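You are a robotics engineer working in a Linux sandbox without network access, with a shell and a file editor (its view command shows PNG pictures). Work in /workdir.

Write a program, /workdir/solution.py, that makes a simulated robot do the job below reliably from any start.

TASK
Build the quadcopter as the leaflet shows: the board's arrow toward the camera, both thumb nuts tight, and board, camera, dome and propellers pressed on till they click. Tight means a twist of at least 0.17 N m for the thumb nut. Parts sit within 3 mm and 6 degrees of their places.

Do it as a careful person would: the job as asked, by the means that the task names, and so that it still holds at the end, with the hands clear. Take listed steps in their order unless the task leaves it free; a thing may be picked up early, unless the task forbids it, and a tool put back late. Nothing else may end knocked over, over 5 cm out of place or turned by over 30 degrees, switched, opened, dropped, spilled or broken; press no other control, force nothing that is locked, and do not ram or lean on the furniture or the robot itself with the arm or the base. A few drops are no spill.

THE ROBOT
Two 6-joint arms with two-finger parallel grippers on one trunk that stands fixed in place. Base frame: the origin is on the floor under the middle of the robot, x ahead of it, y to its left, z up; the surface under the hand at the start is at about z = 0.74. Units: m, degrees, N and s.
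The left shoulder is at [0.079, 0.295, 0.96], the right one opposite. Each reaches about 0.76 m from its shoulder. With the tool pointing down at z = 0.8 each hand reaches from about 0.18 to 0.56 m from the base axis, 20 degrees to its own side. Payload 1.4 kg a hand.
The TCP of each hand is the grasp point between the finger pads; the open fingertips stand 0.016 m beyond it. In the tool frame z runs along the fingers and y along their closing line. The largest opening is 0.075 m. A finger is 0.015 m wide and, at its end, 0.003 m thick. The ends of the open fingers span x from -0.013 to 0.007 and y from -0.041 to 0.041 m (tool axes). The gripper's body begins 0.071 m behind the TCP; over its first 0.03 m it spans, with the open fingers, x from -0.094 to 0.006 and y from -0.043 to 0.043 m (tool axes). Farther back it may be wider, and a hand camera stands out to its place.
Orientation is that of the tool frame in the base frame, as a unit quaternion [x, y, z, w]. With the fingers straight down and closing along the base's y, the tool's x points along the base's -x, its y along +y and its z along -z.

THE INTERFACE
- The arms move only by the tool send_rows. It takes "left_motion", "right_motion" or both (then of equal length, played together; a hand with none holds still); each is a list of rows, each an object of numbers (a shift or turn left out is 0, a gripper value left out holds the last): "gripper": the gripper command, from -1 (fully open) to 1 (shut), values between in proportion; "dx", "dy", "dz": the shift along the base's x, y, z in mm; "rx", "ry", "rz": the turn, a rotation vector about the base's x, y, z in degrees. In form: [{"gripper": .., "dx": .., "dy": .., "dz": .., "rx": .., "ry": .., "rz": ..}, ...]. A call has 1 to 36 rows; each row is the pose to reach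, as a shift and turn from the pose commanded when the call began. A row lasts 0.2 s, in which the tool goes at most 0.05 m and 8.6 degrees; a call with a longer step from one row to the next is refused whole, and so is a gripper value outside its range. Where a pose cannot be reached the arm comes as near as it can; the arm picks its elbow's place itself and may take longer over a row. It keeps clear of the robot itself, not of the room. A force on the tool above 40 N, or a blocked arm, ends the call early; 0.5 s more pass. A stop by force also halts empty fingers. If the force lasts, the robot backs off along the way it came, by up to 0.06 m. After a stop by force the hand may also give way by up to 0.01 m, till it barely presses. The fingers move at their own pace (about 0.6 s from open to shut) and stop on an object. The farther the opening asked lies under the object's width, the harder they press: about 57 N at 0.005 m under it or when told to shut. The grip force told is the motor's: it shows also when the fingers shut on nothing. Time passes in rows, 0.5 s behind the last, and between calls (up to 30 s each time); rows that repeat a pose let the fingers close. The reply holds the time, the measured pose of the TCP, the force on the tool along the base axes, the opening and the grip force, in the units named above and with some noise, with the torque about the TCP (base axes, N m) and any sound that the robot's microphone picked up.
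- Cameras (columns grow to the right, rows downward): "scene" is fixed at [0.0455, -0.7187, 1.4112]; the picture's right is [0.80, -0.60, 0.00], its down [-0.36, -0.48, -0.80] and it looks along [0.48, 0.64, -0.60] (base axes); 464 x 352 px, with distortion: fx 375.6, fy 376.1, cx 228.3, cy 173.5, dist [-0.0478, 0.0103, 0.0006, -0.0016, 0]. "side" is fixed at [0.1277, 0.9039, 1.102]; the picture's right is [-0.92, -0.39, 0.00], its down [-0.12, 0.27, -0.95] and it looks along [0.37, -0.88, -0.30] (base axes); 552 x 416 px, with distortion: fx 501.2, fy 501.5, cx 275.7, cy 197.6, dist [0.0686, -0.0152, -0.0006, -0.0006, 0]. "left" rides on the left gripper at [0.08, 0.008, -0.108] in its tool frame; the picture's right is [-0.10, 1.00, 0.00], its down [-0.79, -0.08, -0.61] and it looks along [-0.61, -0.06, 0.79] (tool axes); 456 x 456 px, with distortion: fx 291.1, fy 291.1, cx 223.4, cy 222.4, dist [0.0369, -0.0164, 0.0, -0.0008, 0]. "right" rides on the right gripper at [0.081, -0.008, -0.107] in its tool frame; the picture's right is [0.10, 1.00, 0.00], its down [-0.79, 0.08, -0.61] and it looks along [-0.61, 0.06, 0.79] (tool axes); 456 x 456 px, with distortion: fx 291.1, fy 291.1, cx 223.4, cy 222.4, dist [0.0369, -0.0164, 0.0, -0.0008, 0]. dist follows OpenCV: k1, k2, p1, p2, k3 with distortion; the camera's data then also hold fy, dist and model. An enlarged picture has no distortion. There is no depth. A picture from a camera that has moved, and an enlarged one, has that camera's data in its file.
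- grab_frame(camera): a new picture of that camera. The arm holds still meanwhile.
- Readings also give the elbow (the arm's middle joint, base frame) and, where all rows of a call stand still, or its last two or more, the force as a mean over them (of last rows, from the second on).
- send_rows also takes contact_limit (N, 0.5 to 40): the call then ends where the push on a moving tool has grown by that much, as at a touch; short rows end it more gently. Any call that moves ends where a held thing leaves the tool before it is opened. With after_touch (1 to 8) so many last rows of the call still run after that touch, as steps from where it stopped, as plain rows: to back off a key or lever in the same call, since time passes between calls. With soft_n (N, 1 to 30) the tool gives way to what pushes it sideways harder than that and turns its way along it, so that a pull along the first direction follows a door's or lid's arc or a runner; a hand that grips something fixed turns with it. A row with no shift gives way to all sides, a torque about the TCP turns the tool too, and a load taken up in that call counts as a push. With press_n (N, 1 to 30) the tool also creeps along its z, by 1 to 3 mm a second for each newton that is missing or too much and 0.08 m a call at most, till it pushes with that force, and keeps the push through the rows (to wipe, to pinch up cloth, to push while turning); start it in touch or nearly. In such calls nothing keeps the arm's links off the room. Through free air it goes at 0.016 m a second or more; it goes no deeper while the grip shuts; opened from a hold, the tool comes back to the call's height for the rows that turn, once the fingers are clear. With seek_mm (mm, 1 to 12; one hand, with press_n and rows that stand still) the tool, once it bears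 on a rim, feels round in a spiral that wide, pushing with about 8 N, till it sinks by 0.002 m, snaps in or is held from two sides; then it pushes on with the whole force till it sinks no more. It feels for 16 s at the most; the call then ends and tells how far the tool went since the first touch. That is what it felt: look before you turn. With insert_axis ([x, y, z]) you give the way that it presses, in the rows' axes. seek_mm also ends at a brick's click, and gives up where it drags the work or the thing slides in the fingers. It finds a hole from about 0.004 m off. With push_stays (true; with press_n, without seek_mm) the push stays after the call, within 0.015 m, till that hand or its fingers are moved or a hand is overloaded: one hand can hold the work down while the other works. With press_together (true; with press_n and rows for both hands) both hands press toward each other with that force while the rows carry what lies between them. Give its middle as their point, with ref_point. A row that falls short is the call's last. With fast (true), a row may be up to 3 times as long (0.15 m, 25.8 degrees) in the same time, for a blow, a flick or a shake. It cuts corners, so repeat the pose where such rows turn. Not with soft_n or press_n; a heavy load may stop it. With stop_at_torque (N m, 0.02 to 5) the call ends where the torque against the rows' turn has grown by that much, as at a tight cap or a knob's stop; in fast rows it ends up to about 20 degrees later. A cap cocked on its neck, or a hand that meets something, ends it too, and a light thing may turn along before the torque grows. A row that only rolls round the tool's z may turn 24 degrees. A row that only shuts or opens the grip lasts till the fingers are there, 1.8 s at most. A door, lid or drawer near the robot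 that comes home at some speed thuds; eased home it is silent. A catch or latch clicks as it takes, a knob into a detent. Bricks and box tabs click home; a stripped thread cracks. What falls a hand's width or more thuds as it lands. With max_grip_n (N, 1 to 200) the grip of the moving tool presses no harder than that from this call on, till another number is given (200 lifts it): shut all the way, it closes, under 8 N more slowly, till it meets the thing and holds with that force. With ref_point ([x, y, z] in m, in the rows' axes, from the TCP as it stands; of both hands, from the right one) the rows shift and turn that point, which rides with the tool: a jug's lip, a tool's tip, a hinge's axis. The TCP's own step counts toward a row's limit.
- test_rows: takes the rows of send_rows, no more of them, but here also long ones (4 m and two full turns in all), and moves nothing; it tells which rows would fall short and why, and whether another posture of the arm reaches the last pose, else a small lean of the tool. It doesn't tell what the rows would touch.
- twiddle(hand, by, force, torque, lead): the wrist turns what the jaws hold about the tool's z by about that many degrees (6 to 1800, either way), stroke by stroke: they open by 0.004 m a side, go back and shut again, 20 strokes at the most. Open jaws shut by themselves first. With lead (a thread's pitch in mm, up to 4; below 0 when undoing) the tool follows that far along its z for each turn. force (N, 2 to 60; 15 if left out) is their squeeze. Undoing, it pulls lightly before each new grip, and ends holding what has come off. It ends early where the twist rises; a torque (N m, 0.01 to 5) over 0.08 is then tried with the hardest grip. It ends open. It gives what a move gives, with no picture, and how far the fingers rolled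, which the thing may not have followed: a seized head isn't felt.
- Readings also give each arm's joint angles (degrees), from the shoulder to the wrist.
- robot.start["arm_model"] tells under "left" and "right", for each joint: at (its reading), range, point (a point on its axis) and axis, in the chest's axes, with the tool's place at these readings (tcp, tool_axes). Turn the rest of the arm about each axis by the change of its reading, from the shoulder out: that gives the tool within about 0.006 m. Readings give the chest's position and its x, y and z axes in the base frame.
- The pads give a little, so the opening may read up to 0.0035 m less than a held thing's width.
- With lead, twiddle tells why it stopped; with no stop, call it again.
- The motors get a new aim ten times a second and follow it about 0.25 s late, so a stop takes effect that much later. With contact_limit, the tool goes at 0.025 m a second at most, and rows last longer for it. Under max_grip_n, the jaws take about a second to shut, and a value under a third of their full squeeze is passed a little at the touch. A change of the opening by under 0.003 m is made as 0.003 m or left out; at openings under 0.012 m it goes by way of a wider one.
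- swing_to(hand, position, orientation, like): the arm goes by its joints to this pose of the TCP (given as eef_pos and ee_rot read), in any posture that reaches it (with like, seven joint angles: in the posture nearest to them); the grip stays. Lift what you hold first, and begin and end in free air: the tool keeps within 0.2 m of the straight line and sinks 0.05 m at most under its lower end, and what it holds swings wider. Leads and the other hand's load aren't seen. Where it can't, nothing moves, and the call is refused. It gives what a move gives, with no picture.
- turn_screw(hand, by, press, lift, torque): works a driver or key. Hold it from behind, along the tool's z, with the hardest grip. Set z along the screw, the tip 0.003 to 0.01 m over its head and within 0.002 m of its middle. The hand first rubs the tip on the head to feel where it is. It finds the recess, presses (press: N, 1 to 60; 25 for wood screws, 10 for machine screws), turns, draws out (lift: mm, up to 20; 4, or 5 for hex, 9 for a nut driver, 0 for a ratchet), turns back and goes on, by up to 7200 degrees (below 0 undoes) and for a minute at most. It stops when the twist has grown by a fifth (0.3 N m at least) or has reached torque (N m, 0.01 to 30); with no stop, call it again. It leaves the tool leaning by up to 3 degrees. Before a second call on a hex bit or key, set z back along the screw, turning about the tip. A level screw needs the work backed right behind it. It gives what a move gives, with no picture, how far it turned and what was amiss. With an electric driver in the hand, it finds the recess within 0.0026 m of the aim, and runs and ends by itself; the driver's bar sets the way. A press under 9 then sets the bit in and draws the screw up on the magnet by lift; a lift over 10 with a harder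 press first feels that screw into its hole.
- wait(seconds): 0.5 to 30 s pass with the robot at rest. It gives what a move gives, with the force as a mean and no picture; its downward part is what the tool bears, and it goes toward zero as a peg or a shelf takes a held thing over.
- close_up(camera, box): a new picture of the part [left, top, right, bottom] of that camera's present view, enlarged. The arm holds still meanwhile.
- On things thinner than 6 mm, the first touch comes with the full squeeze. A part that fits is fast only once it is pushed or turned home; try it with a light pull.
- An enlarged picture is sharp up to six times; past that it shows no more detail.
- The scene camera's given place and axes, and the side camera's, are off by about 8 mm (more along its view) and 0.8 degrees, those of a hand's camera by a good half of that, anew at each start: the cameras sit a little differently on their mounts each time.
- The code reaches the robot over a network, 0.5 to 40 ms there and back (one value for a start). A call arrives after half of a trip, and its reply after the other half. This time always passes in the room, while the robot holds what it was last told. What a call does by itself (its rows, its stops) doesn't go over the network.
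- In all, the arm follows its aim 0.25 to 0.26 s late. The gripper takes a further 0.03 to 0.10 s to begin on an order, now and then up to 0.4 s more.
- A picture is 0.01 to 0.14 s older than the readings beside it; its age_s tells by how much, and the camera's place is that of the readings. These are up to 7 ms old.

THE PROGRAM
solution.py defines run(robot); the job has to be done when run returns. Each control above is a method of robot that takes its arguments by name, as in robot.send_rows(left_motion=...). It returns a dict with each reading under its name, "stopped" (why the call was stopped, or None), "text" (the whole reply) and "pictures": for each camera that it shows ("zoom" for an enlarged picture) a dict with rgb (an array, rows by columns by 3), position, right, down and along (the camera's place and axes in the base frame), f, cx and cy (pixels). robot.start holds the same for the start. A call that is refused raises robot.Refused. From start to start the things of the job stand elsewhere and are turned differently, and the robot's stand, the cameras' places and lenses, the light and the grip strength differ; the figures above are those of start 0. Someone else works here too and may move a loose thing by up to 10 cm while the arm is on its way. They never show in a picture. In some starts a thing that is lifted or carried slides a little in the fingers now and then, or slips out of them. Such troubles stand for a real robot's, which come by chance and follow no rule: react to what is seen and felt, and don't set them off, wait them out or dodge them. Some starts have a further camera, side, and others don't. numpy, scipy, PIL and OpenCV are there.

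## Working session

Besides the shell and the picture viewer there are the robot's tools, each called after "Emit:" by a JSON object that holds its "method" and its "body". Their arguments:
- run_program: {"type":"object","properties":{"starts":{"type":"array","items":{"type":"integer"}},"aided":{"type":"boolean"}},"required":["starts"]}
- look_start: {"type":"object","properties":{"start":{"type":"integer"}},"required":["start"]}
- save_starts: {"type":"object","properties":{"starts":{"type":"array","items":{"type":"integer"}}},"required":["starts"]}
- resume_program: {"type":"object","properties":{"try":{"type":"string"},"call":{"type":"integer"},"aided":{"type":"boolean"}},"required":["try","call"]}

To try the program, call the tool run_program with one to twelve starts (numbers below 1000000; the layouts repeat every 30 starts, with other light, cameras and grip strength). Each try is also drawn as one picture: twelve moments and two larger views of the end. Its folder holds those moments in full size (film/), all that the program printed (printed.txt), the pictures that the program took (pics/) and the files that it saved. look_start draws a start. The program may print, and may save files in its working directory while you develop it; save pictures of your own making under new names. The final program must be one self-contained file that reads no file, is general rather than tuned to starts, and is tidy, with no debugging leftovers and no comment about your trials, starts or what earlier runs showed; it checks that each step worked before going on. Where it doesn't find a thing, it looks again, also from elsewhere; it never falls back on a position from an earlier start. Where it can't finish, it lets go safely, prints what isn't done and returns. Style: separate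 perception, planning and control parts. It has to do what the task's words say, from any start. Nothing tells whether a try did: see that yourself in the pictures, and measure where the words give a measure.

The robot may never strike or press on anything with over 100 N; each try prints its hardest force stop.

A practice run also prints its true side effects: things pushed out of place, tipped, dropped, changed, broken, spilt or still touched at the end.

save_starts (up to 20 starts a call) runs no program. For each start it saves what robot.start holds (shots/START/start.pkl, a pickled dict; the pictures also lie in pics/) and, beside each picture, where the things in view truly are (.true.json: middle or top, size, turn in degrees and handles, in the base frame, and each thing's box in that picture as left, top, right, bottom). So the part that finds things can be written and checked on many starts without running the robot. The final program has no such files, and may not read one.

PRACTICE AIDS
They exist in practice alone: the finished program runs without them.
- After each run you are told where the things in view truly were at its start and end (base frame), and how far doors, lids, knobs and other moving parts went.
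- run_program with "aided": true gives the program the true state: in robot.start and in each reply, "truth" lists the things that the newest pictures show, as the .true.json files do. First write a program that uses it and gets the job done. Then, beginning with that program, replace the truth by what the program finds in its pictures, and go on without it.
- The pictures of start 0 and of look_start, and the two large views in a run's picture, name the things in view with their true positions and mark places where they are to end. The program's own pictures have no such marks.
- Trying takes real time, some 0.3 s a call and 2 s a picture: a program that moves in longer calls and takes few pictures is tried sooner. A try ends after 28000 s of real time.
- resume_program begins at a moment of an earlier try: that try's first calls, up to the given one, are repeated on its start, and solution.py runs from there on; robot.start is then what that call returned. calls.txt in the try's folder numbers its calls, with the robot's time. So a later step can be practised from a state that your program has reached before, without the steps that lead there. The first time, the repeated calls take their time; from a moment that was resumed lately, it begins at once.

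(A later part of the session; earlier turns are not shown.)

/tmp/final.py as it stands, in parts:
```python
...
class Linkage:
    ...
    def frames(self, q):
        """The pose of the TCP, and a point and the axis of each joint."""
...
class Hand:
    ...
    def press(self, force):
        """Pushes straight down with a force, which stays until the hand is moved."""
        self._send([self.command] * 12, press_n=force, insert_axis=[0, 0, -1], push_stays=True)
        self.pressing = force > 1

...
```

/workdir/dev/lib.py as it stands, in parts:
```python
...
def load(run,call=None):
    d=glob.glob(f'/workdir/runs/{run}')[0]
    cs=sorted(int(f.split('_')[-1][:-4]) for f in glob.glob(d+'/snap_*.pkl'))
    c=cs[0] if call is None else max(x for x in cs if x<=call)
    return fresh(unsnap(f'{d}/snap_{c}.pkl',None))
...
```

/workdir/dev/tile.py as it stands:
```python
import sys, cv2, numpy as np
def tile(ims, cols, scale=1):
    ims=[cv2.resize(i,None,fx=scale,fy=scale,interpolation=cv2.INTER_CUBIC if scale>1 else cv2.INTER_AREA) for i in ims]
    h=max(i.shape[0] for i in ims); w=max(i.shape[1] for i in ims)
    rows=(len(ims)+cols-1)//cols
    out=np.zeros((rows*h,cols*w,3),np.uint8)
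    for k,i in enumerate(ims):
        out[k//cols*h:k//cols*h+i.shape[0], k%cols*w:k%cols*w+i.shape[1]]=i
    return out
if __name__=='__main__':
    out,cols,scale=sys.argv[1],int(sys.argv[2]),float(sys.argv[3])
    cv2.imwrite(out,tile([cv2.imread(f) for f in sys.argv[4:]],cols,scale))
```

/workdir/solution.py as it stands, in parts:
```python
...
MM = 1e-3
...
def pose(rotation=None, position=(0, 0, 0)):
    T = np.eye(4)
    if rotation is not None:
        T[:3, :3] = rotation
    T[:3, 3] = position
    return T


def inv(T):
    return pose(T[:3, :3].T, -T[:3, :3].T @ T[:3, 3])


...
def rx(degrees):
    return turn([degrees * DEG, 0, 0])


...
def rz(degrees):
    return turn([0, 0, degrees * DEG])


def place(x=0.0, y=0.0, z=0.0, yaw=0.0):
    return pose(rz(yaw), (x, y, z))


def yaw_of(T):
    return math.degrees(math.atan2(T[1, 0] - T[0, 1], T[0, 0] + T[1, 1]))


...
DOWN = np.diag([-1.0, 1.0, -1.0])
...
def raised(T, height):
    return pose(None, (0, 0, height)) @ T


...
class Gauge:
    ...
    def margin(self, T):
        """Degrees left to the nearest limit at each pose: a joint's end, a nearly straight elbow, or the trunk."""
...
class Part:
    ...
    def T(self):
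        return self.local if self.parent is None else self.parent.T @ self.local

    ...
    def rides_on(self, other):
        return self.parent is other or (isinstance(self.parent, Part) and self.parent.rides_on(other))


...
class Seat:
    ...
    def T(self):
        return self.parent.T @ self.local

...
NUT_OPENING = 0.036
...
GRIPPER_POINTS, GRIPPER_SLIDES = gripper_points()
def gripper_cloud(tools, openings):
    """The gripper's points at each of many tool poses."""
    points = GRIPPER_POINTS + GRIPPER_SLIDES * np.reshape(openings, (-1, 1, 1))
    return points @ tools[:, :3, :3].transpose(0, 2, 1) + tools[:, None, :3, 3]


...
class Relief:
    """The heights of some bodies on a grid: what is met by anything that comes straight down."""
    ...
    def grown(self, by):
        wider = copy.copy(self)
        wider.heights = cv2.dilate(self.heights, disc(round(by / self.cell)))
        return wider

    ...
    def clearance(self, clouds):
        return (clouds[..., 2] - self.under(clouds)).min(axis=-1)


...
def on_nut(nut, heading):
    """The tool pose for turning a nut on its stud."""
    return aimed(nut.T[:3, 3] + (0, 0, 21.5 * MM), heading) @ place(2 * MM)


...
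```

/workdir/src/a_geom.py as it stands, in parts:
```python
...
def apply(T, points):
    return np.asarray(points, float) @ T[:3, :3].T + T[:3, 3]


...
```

```bash
cd /workdir && cat src/e_kin.py; tail -60 solution.py; cat dev/final.py
```

```text
# ======================================================================================
# Perception: where the arms truly are
# ======================================================================================

HANDS = ('left', 'right')
TABLE = 0.74
DOWN = np.diag([-1.0, 1.0, -1.0])


def aimed(position, heading, tilt=0.0):
    """A tool pose with the camera behind the fingers as seen along heading, and the fingers tilted that way."""
    return pose(rz(heading) @ ry(-tilt) @ DOWN, position)


def raised(T, height):
    return pose(None, (0, 0, height)) @ T


class Linkage:
    """One arm as yaw, shoulder, elbow, wrist pitch, wrist lean and roll, all in degrees."""

    def __init__(self, model, chest):
        points, tcp = np.array(model['point']) + chest, np.array(model['tcp']) + chest
        axes, at = np.array(model['tool_axes']), model['at']
        self.foot = np.r_[points[0, :2], points[1, 2]]
        self.inset = length(points[1, :2] - points[0, :2])
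        self.upper, self.fore = length(points[3] - points[1]), length(points[4] - points[3])
        self.crook = at[1] + at[3] - math.degrees(math.acos((points[4, 2] - points[3, 2]) / self.fore))
        self.neck = length(np.cross(points[5] - points[4], model['axis'][5]))
        wrist = points[5] + np.dot(points[4] - points[5], model['axis'][5]) * np.array(model['axis'][5])
        self.wrist = axes @ (wrist - tcp) * (1, 0, 1)

    def frames(self, q):
        """The pose of the TCP, and a point and the axis of each joint."""
        R = rz(q[0])
        p = self.foot + R[:, 0] * self.inset
        joints = [(self.foot, R[:, 2])]
        for angle, link in ((q[1], self.upper), (q[1] + q[2] - self.crook, self.fore), (q[1] + q[2] + q[3], self.neck)):
            joints.append((p, R[:, 1]))
            p = p + (R @ ry(angle))[:, 2] * link
        R = R @ ry(q[1] + q[2] + q[3])
        joints.append((p, R[:, 0]))
        R = R @ rx(q[4])
        joints.append((p, R[:, 2]))
        R = R @ rz(q[5])
        return pose(R, p - R @ self.wrist), np.array(joints)

    def solve(self, T):
        """Joint angles for a pose of the TCP, or for an array of poses; out of reach the elbow is straight."""
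        R = T[..., :3, :3]
        wrist = T[..., :3, 3] + R @ self.wrist - self.foot
        yaw = np.arctan2(wrist[..., 1], wrist[..., 0])
        c, s = np.cos(yaw)[..., None], np.sin(yaw)[..., None]
        ahead, across = c * R[..., 0, :] + s * R[..., 1, :], c * R[..., 1, :] - s * R[..., 0, :]
        pitch = np.arctan2(ahead[..., 2], R[..., 2, 2]) % (2 * math.pi)
        out = np.hypot(wrist[..., 0], wrist[..., 1]) - self.inset - self.neck * np.sin(pitch)
        up = wrist[..., 2] - self.neck * np.cos(pitch)
        cosine = np.clip((out ** 2 + up ** 2 - self.upper ** 2 - self.fore ** 2) / (2 * self.upper * self.fore), -1, 1)
        bend = np.arccos(cosine)
        shoulder = np.arctan2(out, up) - np.arctan2(self.fore * np.sin(bend), self.upper + self.fore * cosine)
        elbow = bend + self.crook * DEG
        lean, roll = -np.arcsin(np.clip(across[..., 2], -1, 1)), np.arctan2(across[..., 0], across[..., 1])
        return np.degrees(np.stack([yaw, shoulder, elbow, pitch - shoulder - elbow, lean, roll], axis=-1))

    def loads(self, q):
        """Gravity's torque on each joint (N m)."""
        T, joints = self.frames(q)
        masses = [(joints[2, 0], 1.0, 1), (joints[3, 0], 0.8, 2), (joints[4, 0], 0.4, 3),
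                  (apply(T, (-0.03, 0, -0.1)), 0.9, 5)]
        torques = np.zeros(6)
        for centre, mass, last in masses:
            levers, axes = centre - joints[:last + 1, 0], joints[:last + 1, 1]
            torques[:last + 1] += 9.81 * mass * (levers[:, 0] * axes[:, 1] - levers[:, 1] * axes[:, 0])
        return torques


class Gauge:
    """Maps between an arm's readings and its true pose, given an estimate of its errors.

    The errors are: its foot's pose, the zeros of five joints, the sag of four, the tool's pose, and the passing play.
    """

    FOOT, ZEROS, SAG, TOOL, PLAY = slice(0, 6), slice(6, 11), slice(11, 15), slice(15, 21), slice(21, 27)
    USUAL = np.r_[np.zeros(11), np.array([0.03, 0.05, 0.37, 1.05]) * DEG, np.zeros(12)]
    DOUBT = np.r_[np.array([12, 12, 7]) * MM, np.array([1, 1, 1, 1, 1, 3, 3, 3, 0.05, 0.07, 0.15, 0.3]) * DEG,
                  np.full(3, 1.5 * MM), np.full(3, 0.5 * DEG), np.full(3, 0.5 * MM), np.full(3, 0.1 * DEG)]

    def __init__(self, linkage):
        self.linkage, self.error = linkage, self.USUAL.copy()

    def _ends(self):
        foot = pose(None, self.linkage.foot)
        return foot @ twist(self.error[self.FOOT]) @ inv(foot), twist(self.error[self.TOOL] + self.error[self.PLAY])

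    def _sag(self, loads):
        return np.r_[0, self.error[self.SAG] * loads[1:5], 0] / DEG

    def _zeros(self):
        return np.r_[0, self.error[self.ZEROS]] / DEG

    def truly(self, q):
        """The true pose at the read joint angles, and its twist (tool frame) for each error."""
        loads, (foot, tool) = self.linkage.loads(q), self._ends()
        T, joints = self.linkage.frames(q + self._zeros() + self._sag(loads))
        turns = np.c_[np.cross(joints[:, 1], T[:3, 3] - joints[:, 0]) @ T[:3, :3], joints[:, 1] @ T[:3, :3]].T
        slopes = np.hstack([adjoint(inv(T) @ pose(None, self.linkage.foot)), turns[:, 1:], turns[:, 1:5] * loads[1:5],
                            np.eye(6), np.eye(6)])
        return foot @ T @ tool, slopes

    def _solve(self, T):
        foot, tool = self._ends()
        return self.linkage.solve(inv(foot) @ T @ inv(tool))

    def joints(self, T):
        """The joint angles to be read when the tool truly is at T."""
        q = self._solve(T) - self._zeros()
        return q - self._sag(self.linkage.loads(q))

    def margin(self, T):
        """Degrees left to the nearest limit at each pose: a joint's end, a nearly straight elbow, or the trunk."""
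        true = self._solve(T)
        q = true - self._zeros()
        return np.min([np.minimum(true[..., 2], q[..., 2]) - self.linkage.crook - 20, 168 - q[..., 2], q[..., 1] + 35,
                       86 - np.abs(q[..., 3]), 75 - np.abs(q[..., 4]), 115 - np.abs(q[..., 5]),
                       33 + q[..., 0] * np.sign(self.linkage.foot[1]) / 2], axis=0)
    b.planner.grips={p.kind:Grips.of_loose(p,upright_holds(p.kind),np.eye(4)) for p in {p.kind:p for p in b.scene.parts}.values()}
    if not hasattr(b,'steps'): b.steps=leaflet(b.scene.hub)
    for st in b.steps:
        for s in st: s.entry,s.rest=np.array(FITS[s.kind])*MM
    for h in b.hands:
        for k,v in dict(clicked=False,pressing=False,balks=0,width=None,zoom=None,swaying=False).items():
            if not hasattr(h,k): setattr(h,k,v)
    for p in b.scene.parts:
        if not hasattr(p,'sought'): p.sought=False
    if not isinstance(getattr(b.scene,'hints',None),dict): b.scene.hints={str(p):[] for p in b.scene.parts}
    if not hasattr(b.planner,'failures'): b.planner.failures=[]
    if not hasattr(b.scene,'bare'): b.scene.bare=b.planner.unknown.heights<TABLE
    if not hasattr(b,'running'): b.running={h:[0.08] for h in b.hands}
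    if not hasattr(b,'checks'): b.checks=collections.Counter()
    return b
def side(robot,p,w=.16,cam='side'):
    pic=robot.start['pictures'].get(cam) or robot.grab_frame(camera=cam)['pictures'][cam]
    robot.start['pictures'][cam]=pic
    q=apply(inv(camera_pose(pic)),p); u=q[:2]/q[2]*pic['f']+(pic['cx'],pic['cy']); r=w/2*pic['f']/q[2]
    z=robot.close_up(camera=cam,box=[int(u[0]-r),int(u[1]-r*.7),int(u[0]+r),int(u[1]+r*.7)])['pictures']['zoom']
    cv2.imwrite(f's{DEV.calls:04d}.jpg',z['rgb'][:,:,::-1])
def remap(b,d):
    """dev: rebuild the table map of an old snapshot from its survey pictures"""
    import glob,json
    fs=sorted(glob.glob(d+'/pics/*.json'))[:120]; js=[json.load(open(f)) for f in fs]; out=[]
    for hand,angles,vote in b.scene.glimpses[:40]:
        c=[(np.abs(hand.linkage.solve(camera_pose(p)@inv(hand.told_mount))-angles).max(),f,p) for f,p in zip(fs,js) if f.endswith(hand.name+'.json')]
        e,f,p=min(c,key=lambda x:x[0])
        if e<.3: out.append((hand,angles,colour_masks(View(dict(p,rgb=cv2.imread(f[:-4]+'png')[:,:,::-1]),hand.white))['plain']))
    b.scene.glimpses=out; b.scene.map_table(); site=b.planner.site; b.planner=Planner(b.scene); b.planner.site=site


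def measure(b,hand):
    hub=b.scene.hub
    b.rest(b.other(hand)); b.travel(hand, hub.T @ aimed((0, -0.04, 0.15), 90), 0); b.scene.look(hand); ok=b.scene.inspect_arms(hand)
    log('ARMS',ok,hand.name,yaw_of(hub.T),hub.T[:2,3]/MM,np.array([seat.aside for seat in b.steps[2]]) / MM, truth_asides())
def run(robot):
    b=fresh(unsnap('/workdir/runs/053_start234/snap_809.pkl',Spy(robot)))
    L,R=b.hands; hub=b.scene.hub; data=[]
    measure(b,R)
    for hand in (L,R):
        other=b.other(hand); b.rest(other)
        local=pose(rz(90 - 10 * hand.side) @ rx(-47 * hand.side) @ DOWN, np.array([-STUD*hand.side,0,PLATE+21])*MM) @ place(z=-16 * MM)
        b.travel(hand, raised(hub.T @ local, 0.03), 0); b.scene.look(hand)
        b.go(hand, raised(hub.T @ local, 0.012)); b.scene.look(hand)
        b.go(hand, raised(hub.T @ local, 0.003), step=0.01)
        nut=next(s.part for s in b.steps[4] if s.local[0,3]*hand.side>0)
        b.travel(other, on_nut(nut,0), NUT_OPENING); b.scene.look(other)
        T=hub.T@local
        for d in (0,4,8,14,20,26,32,40,26,12,0,-5):
            ok=hand.line(raised(T,-d*MM),step=.005,free=False)
            r=hand._note(b.hands[0].robot.wait(seconds=.5))
            qc=hand.linkage.solve(hand.command); data.append((hand.name,d,qc,hand.angles,hand.bias.copy(),r[hand.name+'_force'],r[hand.name+'_torque'],hand.T,T))
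            b.scene.belief.doubt(hub,1,1); b.scene.look(other)
            log('DEEP',hand.name,d,ok,(hand.T-T)[:3,3]/MM,turn_of(hand.T[:3,:3]@T[:3,:3].T)/DEG,'F',np.array(r[hand.name+'_force']),'dq',qc-hand.angles,'hub',hub.T[:2,3]/MM,yaw_of(hub.T))
            if d==26 and hand is L: side(b.hands[0].robot,hub.T[:3,3]+(0,0,.08),.45,'scene')
        b.rise(hand); b.rise(other)
    pickle.dump(data,open('press.pkl','wb'))
    measure(b,R)
    b.finish()
"""Builds the tidy solution (no dev hooks) and lints it. usage: final.py [out]"""
import glob,re,sys,ast,builtins,collections
out=sys.argv[1] if len(sys.argv)>1 else '/tmp/final.py'
text='\n\n\n'.join(open(f).read().strip('\n') for f in sorted(glob.glob('/workdir/src/*.py')))+'\n'
text=''.join(l for l in text.splitlines(True) if not re.match(r'\s+(log|show|checkpoint)\(',l))
text=re.sub(r"(# =+\n)\n(class |def )",r"\1\n\n\2",text)
open(out,'w').write(text); tree=ast.parse(text); L=text.split('\n'); print(len(L),'lines')
for i,l in enumerate(L,1):
    if len(l)>120 or l!=l.rstrip(): print('LONG',i,len(l),l.strip()[:70])
loads=collections.Counter(); stores=set()
for n in ast.walk(tree):
    if isinstance(n,ast.Name): (loads.update([n.id]) if isinstance(n.ctx,ast.Load) else stores.add(n.id))
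    elif isinstance(n,ast.Attribute): (loads.update([n.attr]) if isinstance(n.ctx,ast.Load) else stores.add('.'+n.attr))
    elif isinstance(n,(ast.FunctionDef,ast.ClassDef)): stores.add(n.name)
    elif isinstance(n,ast.arg): stores.add(n.arg)
    elif isinstance(n,ast.alias): stores.add((n.asname or n.name).split('.')[0])
    elif isinstance(n,ast.ExceptHandler) and n.name: stores.add(n.name)
print('unused',sorted(s for s in stores if not loads[s.lstrip('.')] and not s.startswith('_')))
print('undefined',sorted({n.id for n in ast.walk(tree) if isinstance(n,ast.Name) and n.id not in stores and not hasattr(builtins,n.id)}))
for f in ast.walk(tree):
    if isinstance(f,ast.FunctionDef):
        ld={n.id for n in ast.walk(f) if isinstance(n,ast.Name) and isinstance(n.ctx,ast.Load)}
        st={n.id for n in ast.walk(f) if isinstance(n,ast.Name) and isinstance(n.ctx,ast.Store)}|{a.arg for a in f.args.args}
        if st-ld-{'_','self','cls'}: print('unused local',f.name,st-ld-{'_','self','cls'})
```

```bash
cd /workdir && cp /tmp/solution_052.py solution.py && cat > /tmp/ps.py <<'PY'
exec(open('/workdir/dev/lib.py').read())
from scipy.spatial import cKDTree
b=load('053_start234',809); hub=b.scene.hub; L,R=b.hands
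print(hub.T[:3,3],yaw_of(hub.T))
bodies=[(p.model,inv(hub.T)@p.T) for p in b.scene.parts if p is hub or p.rides_on(hub)]
rel=Relief(bodies,(-.3,-.3),(.6,.6),.5*MM,0.0)
rels=[rel.grown(g*MM) for g in (1,3,5,7)]
for hand in (L,R):
    other=b.other(hand); s=hand.side
    nut=next(x.part for x in b.steps[4] if x.local[0,3]*s>0)
    hs=[h for h in range(180,-181,-5) if other.gauge.margin(on_nut(nut,h))>3]
    print(hand.name,'nut-hand headings',hs[0],hs[-1])
    sw=np.vstack([gripper_cloud((inv(hub.T)@raised(on_nut(nut,h),z))[None],o)[0] for h in hs for z in (0,.006) for o in (0.024,NUT_OPENING)])
    tree=cKDTree(sw); out=[]
    for (x,y,z),h,l in itertools.product([(52,0,48.5)]+[(x,y,27.5) for x in (30,34,37) for y in (-28,-22,22,28)]+[(x,y,10) for x in (52,58,62) for y in (-24,-20,20,24)],(-30,-20,-10,0,10,20),(35,41,47,53)):
        local=pose(rz(90+h*s)@rx(-l*s)@DOWN,np.array([-x*s,y,z])*MM)@place(z=-16*MM)
        c=gripper_cloud(local[None],0)[0]; far=GRIPPER_POINTS[:,2]<10*MM
        cl=[r.clearance(c[far][None])[0]/MM for r in rels]
        d=tree.query(c)[0].min()/MM; m=hand.gauge.margin(hub.T@local)
        if cl[0]>1 and d>12 and m>3: out.append((x,y,z,h,l,*cl,d,m))
    out=np.array(out)
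    for key in sorted(set(map(tuple,out[:,:3]))):
        o=out[np.all(out[:,:3]==key,axis=1)]; sc=np.minimum(np.minimum(o[:,7]*4,o[:,9]-5),o[:,10]); 
        for k in np.argsort(-sc)[:2]: print(o[k].round(0))
PY
python3 /tmp/ps.py
```

```text
[0.35 0.04 0.74] -95.83699667997048
left nut-hand headings 155 -75
[ 34.  28.  28. -20.  53.   4.  -4.  -4.  -4.  13.  22.]
[ 37.  28.  28. -30.  53.   4.   0.  -4.  -4.  13.  17.]
[ 37.  28.  28. -20.  53.   4.  -4.  -4.  -4.  15.  22.]
[ 52. -24.  10.  20.  53.   1.  -8. -32. -35.  31.  26.]
[52.  0. 48.  0. 41.  2.  2.  2.  2. 12. 26.]
[ 52.   0.  48. -20.  47.   1.   1.   1.   1.  15.  25.]
[ 52.  20.  10.   0.  47.   2. -33. -37. -37.  20.  27.]
[ 52.  20.  10.   0.  53.   1. -34. -38. -38.  29.  21.]
[ 52.  24.  10.  10.  53.   1.   1. -34. -38.  28.  23.]
[ 52.  24.  10.  10.  47.   2.   2. -37. -37.  19.  27.]
[ 58. -24.  10.  20.  41.   3. -10. -10. -31.  17.  26.]
[ 58. -24.  10.  20.  47.   2.   2. -10. -13.  26.  27.]
[ 58. -20.  10.  20.  47.   2. -10. -31. -34.  25.  27.]
[ 58. -20.  10.  20.  53.   1. -10. -32. -35.  35.  27.]
[ 58.  20.  10.   0.  41.   3. -11. -30. -32.  17.  26.]
[ 58.  20.  10.   0.  47.   2. -11. -31. -33.  25.  27.]
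[ 58.  24.  10.   0.  41.   2.  -2.  -5. -30.  17.  26.]
[ 58.  24.  10.   0.  53.   1.  -3.  -6. -16.  35.  21.]
[ 62. -24.  10.  20.  41.   7.   5.   3. -10.  21.  26.]
[ 62. -24.  10.  20.  47.   8.   5.   2. -10.  30.  27.]
[ 62. -20.  10.  20.  47.   2.   2.   2. -10.  29.  28.]
[ 62. -20.  10.  20.  53.   1.   1.   1. -10.  39.  27.]
[ 62.  20.  10.   0.  41.   5.  -9.  -9. -30.  20.  27.]
[ 62.  20.  10.   0.  47.   5.   2.  -9. -31.  29.  27.]
[ 62.  24.  10.  10.  47.   2.   2.   2. -11.  28.  28.]
[62. 24. 10.  0. 41.  5.  1. -2. -9. 20. 27.]
right nut-hand headings 80 -150
[ 37.  28.  28. -20.  53.   4.  -4.  -4.  -4.  16.  21.]
[ 52. -24.  10.  20.  53.   1.  -8. -32. -35.  31.  19.]
[ 52.   0.  48. -20.  47.   1.   1.   1.   1.  15.  21.]
[ 52.   0.  48. -10.  47.   1.   1.   1.   1.  19.  21.]
[ 52.  24.  10.   0.  41.   2. -10. -11. -36.  12.  21.]
[ 52.  24.  10.  10.  53.   1.   1. -34. -38.  28.  22.]
[ 58. -24.  10.  20.  41.   3. -10. -10. -31.  17.  18.]
[ 58. -24.  10.  20.  47.   2.   2. -10. -13.  27.  19.]
[ 58. -20.  10.  20.  47.   2. -10. -32. -34.  25.  19.]
[ 58. -20.  10.  20.  53.   1. -10. -32. -35.  35.  20.]
[ 58.  20.  10.   0.  41.   3. -11. -31. -32.  16.  21.]
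[ 58.  20.  10.   0.  47.   2. -11. -31. -33.  25.  22.]
[ 58.  24.  10.   0.  41.   2.  -2.  -7. -31.  17.  21.]
[ 58.  24.  10.   0.  47.   2.  -2.  -8. -15.  26.  22.]
[ 62. -24.  10.  20.  41.   7.   5.   3. -10.  21.  18.]
[ 62. -24.  10.  20.  47.   8.   5.   2. -10.  30.  19.]
[ 62. -20.  10.  20.  47.   2.   2.   2. -10.  29.  19.]
[ 62. -20.  10.  20.  53.   1.   1.   1. -10.  38.  20.]
[ 62.  20.  10.   0.  41.   5.  -9.  -9. -31.  20.  22.]
[ 62.  20.  10.   0.  47.   5.   2.  -9. -31.  29.  22.]
[ 62.  24.  10.  10.  47.   2.   2.   2. -11.  28.  22.]
[62. 24. 10.  0. 35.  5.  1. -1. -9. 12. 21.]
```

```bash
cd /workdir && cat > /tmp/pk.py <<'PY'
exec(open('/workdir/dev/lib.py').read())
b=load('053_start234',809)
D=pickle.load(open('/workdir/runs/057_start234/press.pkl','rb'))
for name,d,qc,q,bias,F,M,T,T0 in D:
    h=b.hands[name=='right']; Tr,J=h.linkage.frames(q); tip=apply(Tr,(0,0,.016))
    Jv=np.cross(J[:,1],tip-J[:,0]); tau=Jv@np.array(F); 
    print(name,d,'dq',qc-q-bias,'tau',-(Jv@np.array(F)+J[:,1]@(np.array(M)+np.cross(Tr[:3,3]-tip,F))),'F',F,'tip',(apply(T,(0,0,.016))-apply(T0,(0,0,.016)))/MM)
print(Jv[:,2])
PY
python3 /tmp/pk.py; grep -E "DEEP|ARMS" runs/057_start234/log.txt | cut -c1-220 | head -30
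```

```text
left 0 dq [ 0.2   0.45  0.66 -1.13 -0.06  0.28] tau [ 0.08  0.46  0.21 -0.08 -0.13  0.09] F [0.0, -0.3, 1.5] tip [-0.37 -0.74  3.09]
left 4 dq [ 0.05  0.78  0.69 -1.56 -0.79  0.33] tau [ 0.09  0.93  0.4  -0.16 -0.34  0.14] F [-0.1, -0.3, 3.0] tip [-0.52 -1.5   2.81]
left 8 dq [-0.06  1.15  0.56 -1.7  -1.6   0.49] tau [ 0.01  1.56  0.53 -0.34 -0.57  0.18] F [-0.5, 0.3, 5.2] tip [-0.86 -2.97  2.53]
left 14 dq [ 0.01  1.54  0.39 -1.48 -3.09  0.96] tau [ 0.18  1.6  -0.07 -0.78 -0.8   0.26] F [-2.5, 1.0, 6.4] tip [-1.   -6.88  1.82]
left 20 dq [-0.11  1.89  0.72 -2.48 -3.92  1.09] tau [-0.22  2.51  1.04 -0.4  -0.96  0.27] F [0.1, 0.8, 8.0] tip [-0.65 -7.69  1.42]
left 26 dq [-0.26  2.47  0.57 -3.02 -4.82  1.21] tau [-0.42  2.5   0.58 -0.73 -0.94  0.34] F [-1.2, 2.1, 8.8] tip [-1.59 -9.18  1.01]
left 32 dq [-0.49  2.9   0.48 -3.52 -5.86  1.64] tau [-0.3   2.92  0.74 -0.77 -1.24  0.36] F [-1.3, 1.9, 10.1] tip [ -1.78 -10.16   0.44]
left 40 dq [-0.45  3.15  0.98 -4.67 -7.23  2.03] tau [-0.82  4.29  1.85 -0.64 -1.62  0.52] F [1.0, 2.1, 13.5] tip [ -1.71 -13.23  -0.34]
left 26 dq [-0.28  1.45  0.79 -2.25 -6.8   1.98] tau [-0.88  2.36  1.5  -0.03 -0.91  0.28] F [2.3, 1.2, 6.6] tip [ -1.52 -13.4    0.78]
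left 12 dq [ 0.28  0.33  0.32 -0.11 -4.25  1.16] tau [ 0.1   0.7   0.65  0.15 -0.42  0.1 ] F [1.0, -1.1, 1.6] tip [ -1.53 -11.22   2.15]
left 0 dq [ 0.14 -0.3   0.39 -0.57 -0.95  0.29] tau [-0.14  0.5   0.55  0.13 -0.19  0.07] F [1.2, -0.3, 1.1] tip [ 0.47 -2.25  3.87]
left -5 dq [ 0.06 -0.52  0.38 -0.18 -0.56  0.12] tau [-0.2  -0.31  0.13  0.22  0.19 -0.02] F [1.0, -0.1, -1.4] tip [-0.99 -0.95  5.44]
right 0 dq [ 0.07  0.42  0.32 -0.18 -0.21  0.06] tau [-0.2   0.53 -0.08 -0.23  0.29 -0.08] F [-1.2, -0.4, 2.1] tip [0.83 1.37 1.35]
right 4 dq [-0.01  0.71  0.66 -0.81  0.69 -0.04] tau [-0.4   0.38 -0.27 -0.32  0.31 -0.11] F [-1.7, -0.1, 1.9] tip [1.16 0.94 1.24]
right 8 dq [ 0.16  1.05  0.67  0.13  1.28 -0.2 ] tau [-0.39  1.31  0.4  -0.08  0.52 -0.09] F [-1.3, 0.2, 3.9] tip [3.46 4.42 1.16]
right 14 dq [ 0.    1.71  0.66 -0.08  1.97 -0.48] tau [-0.2   1.29  0.36 -0.14  0.53 -0.12] F [-1.1, -0.3, 4.0] tip [3.94 5.52 1.03]
right 20 dq [ 0.08  2.19  0.38  0.8   2.97 -1.04] tau [-0.1   2.15  1.12  0.11  0.75 -0.21] F [-0.1, 0.3, 5.8] tip [4.58 8.44 0.41]
right 26 dq [ 0.1   2.51  0.48  0.53  4.04 -1.3 ] tau [ 0.02  2.35  0.69 -0.17  0.94 -0.16] F [-1.5, -1.5, 7.1] tip [ 3.86 10.05 -0.26]
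right 32 dq [ 0.22  2.67  1.03 -0.03  5.28 -1.75] tau [-0.06  3.12  0.74 -0.36  1.34 -0.32] F [-2.5, -2.0, 9.8] tip [ 4.41 12.63 -0.62]
right 40 dq [ 0.44  3.21  0.99  0.09  6.64 -2.16] tau [ 0.68  4.27  1.77 -0.02  1.51 -0.39] F [-0.4, -2.5, 12.1] tip [ 4.81 14.51 -1.58]
right 26 dq [ 0.2   1.38  1.16  2.05  5.51 -1.76] tau [ 0.32  2.24  1.62  0.44  0.71 -0.17] F [1.6, 0.5, 5.1] tip [ 4.97 14.31 -1.37]
right 12 dq [ 0.05  0.45  0.64  0.93  2.61 -0.79] tau [ 0.01  1.    0.97  0.32  0.31 -0.12] F [1.3, 1.2, 2.0] tip [2.82 6.43 0.72]
right 0 dq [ 0.08 -0.22  0.17  0.38  0.54 -0.28] tau [ 0.11 -0.17  0.32  0.24 -0.16  0.  ] F [1.3, 0.8, -1.1] tip [-0.42  0.57  1.2 ]
right -5 dq [ 0.1  -0.39  0.03 -0.15  0.64 -0.14] tau [ 0.08 -0.45 -0.21  0.01 -0.17  0.01] F [0.1, 0.0, -1.3] tip [0.22 0.45 6.54]
[ 0.   -0.36 -0.19 -0.01 -0.14  0.03]
819 877s ARMS True right -95.75 [351.14  44.76] [ 2.46  1.92 -1.33  1.3 ] 
832 894s DEEP left 0 True [-0.28 -0.74  3.07] [ 0.03  0.44 -0.02] F [ 0.  -0.3  1.5] dq [ 0.24  0.44  0.68 -1.13  0.02  0.26] hub [351.25  44.66] -95.85
835 896s DEEP left 4 True [-0.42 -1.37  2.66] [-0.56  0.72  0.16] F [-0.1 -0.3  3. ] dq [ 0.09  0.76  0.71 -1.56 -0.7   0.31] hub [351.31  44.65] -95.86
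838 898s DEEP left 8 True [-0.76 -2.7   2.22] [-1.31  0.86  0.29] F [-0.5  0.3  5.2] dq [-0.02  1.14  0.58 -1.7  -1.52  0.48] hub [351.29  44.63] -95.86
841 901s DEEP left 14 True [-0.9  -6.33  1.2 ] [-2.75  1.14  0.55] F [-2.5  1.   6.4] dq [ 0.04  1.52  0.41 -1.48 -3.01  0.95] hub [351.35  44.71] -95.87
844 904s DEEP left 20 True [-0.51 -7.    0.63] [-3.45  1.73  0.85] F [0.1 0.8 8. ] dq [-0.07  1.87  0.74 -2.47 -3.83  1.08] hub [351.31  44.72] -95.86
847 907s DEEP left 26 True [-1.41 -8.34  0.02] [-4.27  2.14  1.  ] F [-1.2  2.1  8.8] dq [-0.23  2.45  0.59 -3.02 -4.73  1.2 ] hub [351.27  44.7 ] -95.87
852 910s DEEP left 32 True [-1.59 -9.13 -0.78] [-5.15  2.85  1.53] F [-1.3  1.9 10.1] dq [-0.45  2.88  0.5  -3.52 -5.77  1.62] hub [351.3   44.73] -95.88
855 914s DEEP left 40 True [ -1.4  -12.    -1.88] [-6.29  3.86  1.81] F [ 1.   2.1 13.5] dq [-0.42  3.13  1.   -4.67 -7.14  2.02] hub [351.24  44.69] -95.87
858 917s DEEP left 26 True [ -1.27 -12.24  -0.65] [-6.02  3.22  1.56] F [2.3 1.2 6.6] dq [-0.25  1.44  0.81 -2.25 -6.72  1.97] hub [351.25  44.68] -95.86
862 920s DEEP left 12 True [ -1.39 -10.48   1.28] [-3.91  1.2   0.37] F [ 1.  -1.1  1.6] dq [ 0.31  0.31  0.34 -0.11 -4.16  1.15] hub [351.2   44.76] -95.85
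865 922s DEEP left 0 True [ 0.54 -2.1   3.7 ] [-0.75  0.44  0.04] F [ 1.2 -0.3  1.1] dq [ 0.18 -0.32  0.41 -0.57 -0.87  0.28] hub [351.13  44.77] -95.85
868 924s DEEP left -5 True [-0.9  -0.88  5.34] [-0.34  0.49 -0.01] F [ 1.  -0.1 -1.4] dq [ 0.1  -0.54  0.4  -0.18 -0.47  0.11] hub [351.08  44.88] -95.85
881 938s DEEP right 0 True [0.78 1.29 1.32] [ 0.11 -0.2   0.04] F [-1.2 -0.4  2.1] dq [-0.01  0.29  0.34 -0.24 -0.38  0.  ] hub [351.24  44.43] -95.81
884 940s DEEP right 4 True [1.18 0.78 1.09] [0.69 0.03 0.16] F [-1.7 -0.1  1.9] dq [-0.1   0.58  0.69 -0.87  0.52 -0.1 ] hub [351.17  44.3 ] -95.81
887 942s DEEP right 8 True [3.37 4.11 0.85] [ 1.51 -0.68  0.21] F [-1.3  0.2  3.9] dq [ 0.08  0.92  0.7   0.07  1.11 -0.26] hub [351.18  44.28] -95.80
890 945s DEEP right 14 True [3.86 5.08 0.57] [ 2.27 -0.84  0.4 ] F [-1.1 -0.3  4. ] dq [-0.08  1.58  0.68 -0.15  1.8  -0.54] hub [351.2   44.23] -95.80
893 948s DEEP right 20 True [ 4.48  7.78 -0.31] [ 3.52 -1.03  0.44] F [-0.1  0.3  5.8] dq [-0.    2.06  0.41  0.74  2.8  -1.1 ] hub [351.19  44.16] -95.79
896 951s DEEP right 26 True [ 3.91  9.25 -1.19] [ 4.4  -0.42  0.61] F [-1.5 -1.5  7.1] dq [ 0.01  2.39  0.51  0.47  3.86 -1.35] hub [351.18  44.15] -95.79
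899 954s DEEP right 32 True [ 4.59 11.63 -1.81] [5.55 0.1  0.74] F [-2.5 -2.   9.8] dq [ 0.14  2.55  1.06 -0.09  5.11 -1.81] hub [351.2   44.19] -95.78
902 958s DEEP right 40 True [ 5.06 13.29 -3.07] [6.91 0.37 0.88] F [-0.4 -2.5 12.1] dq [ 0.36  3.08  1.02  0.02  6.47 -2.22] hub [351.27  44.17] -95.78
905 961s DEEP right 26 True [ 5.13 13.26 -2.63] [ 5.92 -0.23  0.97] F [1.6 0.5 5.1] dq [ 0.11  1.26  1.19  1.99  5.33 -1.82] hub [351.27  44.11] -95.78
908 963s DEEP right 12 True [2.85 5.92 0.15] [ 2.76 -0.31  0.4 ] F [1.3 1.2 2. ] dq [-0.03  0.32  0.67  0.87  2.43 -0.85] hub [351.21  44.02] -95.76
911 966s DEEP right 0 True [-0.39  0.5   1.12] [0.35 0.07 0.05] F [ 1.3  0.8 -1.1] dq [-0.   -0.34  0.2   0.31  0.36 -0.33] hub [351.19  44.01] -95.77
914 968s DEEP right -5 True [0.28 0.38 6.46] [0.33 0.32 0.04] F [ 0.1  0.  -1.3] dq [ 0.02 -0.51  0.06 -0.22  0.47 -0.2 ] hub [351.2   43.99] -95.78
923 974s ARMS True right -95.91 [351.3  45.2] [ 2.88  2.72 -1.04  1.24] 
```

```bash
cd /workdir && cat > /tmp/ps.py <<'PY'
exec(open('/workdir/dev/lib.py').read())
from scipy.spatial import cKDTree
for run in ('053_start234','053_start238','053_start231'):
  b=load(run,1100); hub=b.scene.hub; L,R=b.hands
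  print(hub.T[:3,3],yaw_of(hub.T))
  for hand in (L,R):
    other=b.other(hand); s=hand.side
    nut=next(x.part for x in b.steps[4] if x.local[0,3]*s>0)
    hs=[h for h in range(180,-181,-5) if other.gauge.margin(on_nut(nut,h))>3]
    sw=np.vstack([gripper_cloud((inv(hub.T)@raised(on_nut(nut,h),z))[None],o)[0] for h in hs for z in (0,.006) for o in (0.024,NUT_OPENING)])
    tree=cKDTree(sw)
    for l in (47,50,53,56):
        row=[]
        for h in (-20,-10,0,10):
            local=pose(rz(90+h*s)@rx(-l*s)@DOWN,np.array([-54*s,0,54.5])*MM)@place(z=-16*MM)
            c=gripper_cloud(local[None],0)[0]; d=tree.query(c)[0]
            row.append(f'h{h}: {d.min()/MM:.0f} m{hand.gauge.margin(hub.T@local):.0f} at{(GRIPPER_POINTS[d.argmin()]/MM).round()}')
        print(hand.name,l,*row)
PY
python3 /tmp/ps.py
```

```text
[0.35 0.04 0.74] -96.13905358526445
left 47 h-20: 17 m26 at[-30. -52. -58.] h-10: 22 m26 at[-21. -52. -58.] h0: 24 m27 at[ -2. -52. -58.] h10: 22 m27 at[  7. -52. -58.]
left 50 h-20: 22 m25 at[-30. -52. -58.] h-10: 26 m24 at[-21. -52. -58.] h0: 28 m24 at[ -2. -52. -58.] h10: 27 m26 at[  7. -52. -58.]
left 53 h-20: 26 m23 at[-35. -13. -27.] h-10: 30 m21 at[-16. -13. -27.] h0: 31 m21 at[  3. -13. -27.] h10: 30 m23 at[  7. -13. -27.]
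left 56 h-20: 28 m20 at[-35. -13. -27.] h-10: 32 m18 at[-16. -13. -27.] h0: 34 m18 at[  3. -13. -27.] h10: 33 m20 at[  7. -13. -27.]
right 47 h-20: 17 m21 at[-39.  52. -58.] h-10: 20 m22 at[-11.  52. -58.] h0: 21 m21 at[ -2.  52. -58.] h10: 21 m21 at[  7.  52. -58.]
right 50 h-20: 21 m22 at[-39.  52. -58.] h-10: 24 m22 at[-11.  52. -58.] h0: 26 m22 at[ -2.  52. -58.] h10: 25 m21 at[  7.  52. -58.]
right 53 h-20: 26 m21 at[-39.  52. -58.] h-10: 29 m22 at[-11.  52. -58.] h0: 30 m22 at[ -2.  52. -58.] h10: 30 m22 at[  7.  52. -58.]
right 56 h-20: 28 m18 at[-39.  13. -27.] h-10: 32 m21 at[-20.  13. -27.] h0: 33 m23 at[ -1.  13. -27.] h10: 33 m22 at[  7.  13. -27.]
[ 0.36 -0.04  0.74] -93.78102718821623
left 47 h-20: 17 m20 at[-39. -52. -58.] h-10: 21 m20 at[ -2. -52. -58.] h0: 21 m20 at[ -2. -52. -58.] h10: 20 m20 at[  7. -52. -58.]
left 50 h-20: 21 m20 at[-39. -52. -58.] h-10: 25 m21 at[ -2. -52. -58.] h0: 26 m21 at[ -2. -52. -58.] h10: 25 m20 at[  7. -52. -58.]
left 53 h-20: 26 m21 at[-39. -13. -27.] h-10: 30 m21 at[-20. -13. -27.] h0: 30 m21 at[ -2. -52. -58.] h10: 29 m21 at[  7. -52. -58.]
left 56 h-20: 28 m20 at[-39. -13. -27.] h-10: 32 m20 at[-20. -13. -27.] h0: 33 m21 at[ -1. -13. -27.] h10: 32 m21 at[  7. -13. -27.]
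right 47 h-20: 17 m27 at[-30.  52. -58.] h-10: 22 m28 at[-21.  52. -58.] h0: 22 m28 at[  7.  52. -58.] h10: 20 m28 at[  7.  52. -58.]
right 50 h-20: 22 m26 at[-30.  52. -58.] h-10: 26 m26 at[-21.  52. -58.] h0: 26 m28 at[  7.  52. -58.] h10: 25 m28 at[  7.  52. -58.]
right 53 h-20: 26 m23 at[-35.  13. -27.] h-10: 30 m23 at[-16.  13. -27.] h0: 31 m25 at[  7.  52. -58.] h10: 29 m28 at[  7.  52. -58.]
right 56 h-20: 28 m20 at[-35.  13. -27.] h-10: 32 m20 at[-16.  13. -27.] h0: 34 m21 at[  3.  13. -27.] h10: 33 m25 at[  7.  13. -27.]
[0.35 0.01 0.74] -93.19272923686877
left 47 h-20: 17 m23 at[-39. -52. -58.] h-10: 22 m24 at[-21. -52. -58.] h0: 21 m24 at[  7. -52. -58.] h10: 21 m24 at[  7. -52. -58.]
left 50 h-20: 21 m24 at[-39. -52. -58.] h-10: 26 m24 at[-21. -52. -58.] h0: 26 m24 at[  7. -52. -58.] h10: 25 m24 at[  7. -52. -58.]
left 53 h-20: 26 m22 at[-39. -13. -27.] h-10: 30 m21 at[-20. -13. -27.] h0: 30 m23 at[  7. -52. -58.] h10: 30 m25 at[  7. -52. -58.]
left 56 h-20: 28 m19 at[-39. -13. -27.] h-10: 32 m18 at[-20. -13. -27.] h0: 33 m20 at[ -1. -13. -27.] h10: 33 m25 at[  7. -13. -27.]
right 47 h-20: 17 m24 at[-30.  52. -58.] h-10: 22 m25 at[-11.  52. -58.] h0: 22 m25 at[ -2.  52. -58.] h10: 21 m24 at[  7.  52. -58.]
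right 50 h-20: 22 m23 at[-30.  52. -58.] h-10: 26 m23 at[-11.  52. -58.] h0: 26 m25 at[ -2.  52. -58.] h10: 25 m25 at[  7.  52. -58.]
right 53 h-20: 26 m20 at[-30.  52. -58.] h-10: 30 m20 at[-16.  13. -27.] h0: 31 m23 at[ -2.  52. -58.] h10: 30 m25 at[  7.  52. -58.]
right 56 h-20: 29 m17 at[-35.  13. -27.] h-10: 32 m17 at[-16.  13. -27.] h0: 34 m20 at[  3.  13. -27.] h10: 33 m26 at[  7.  13. -27.]
```

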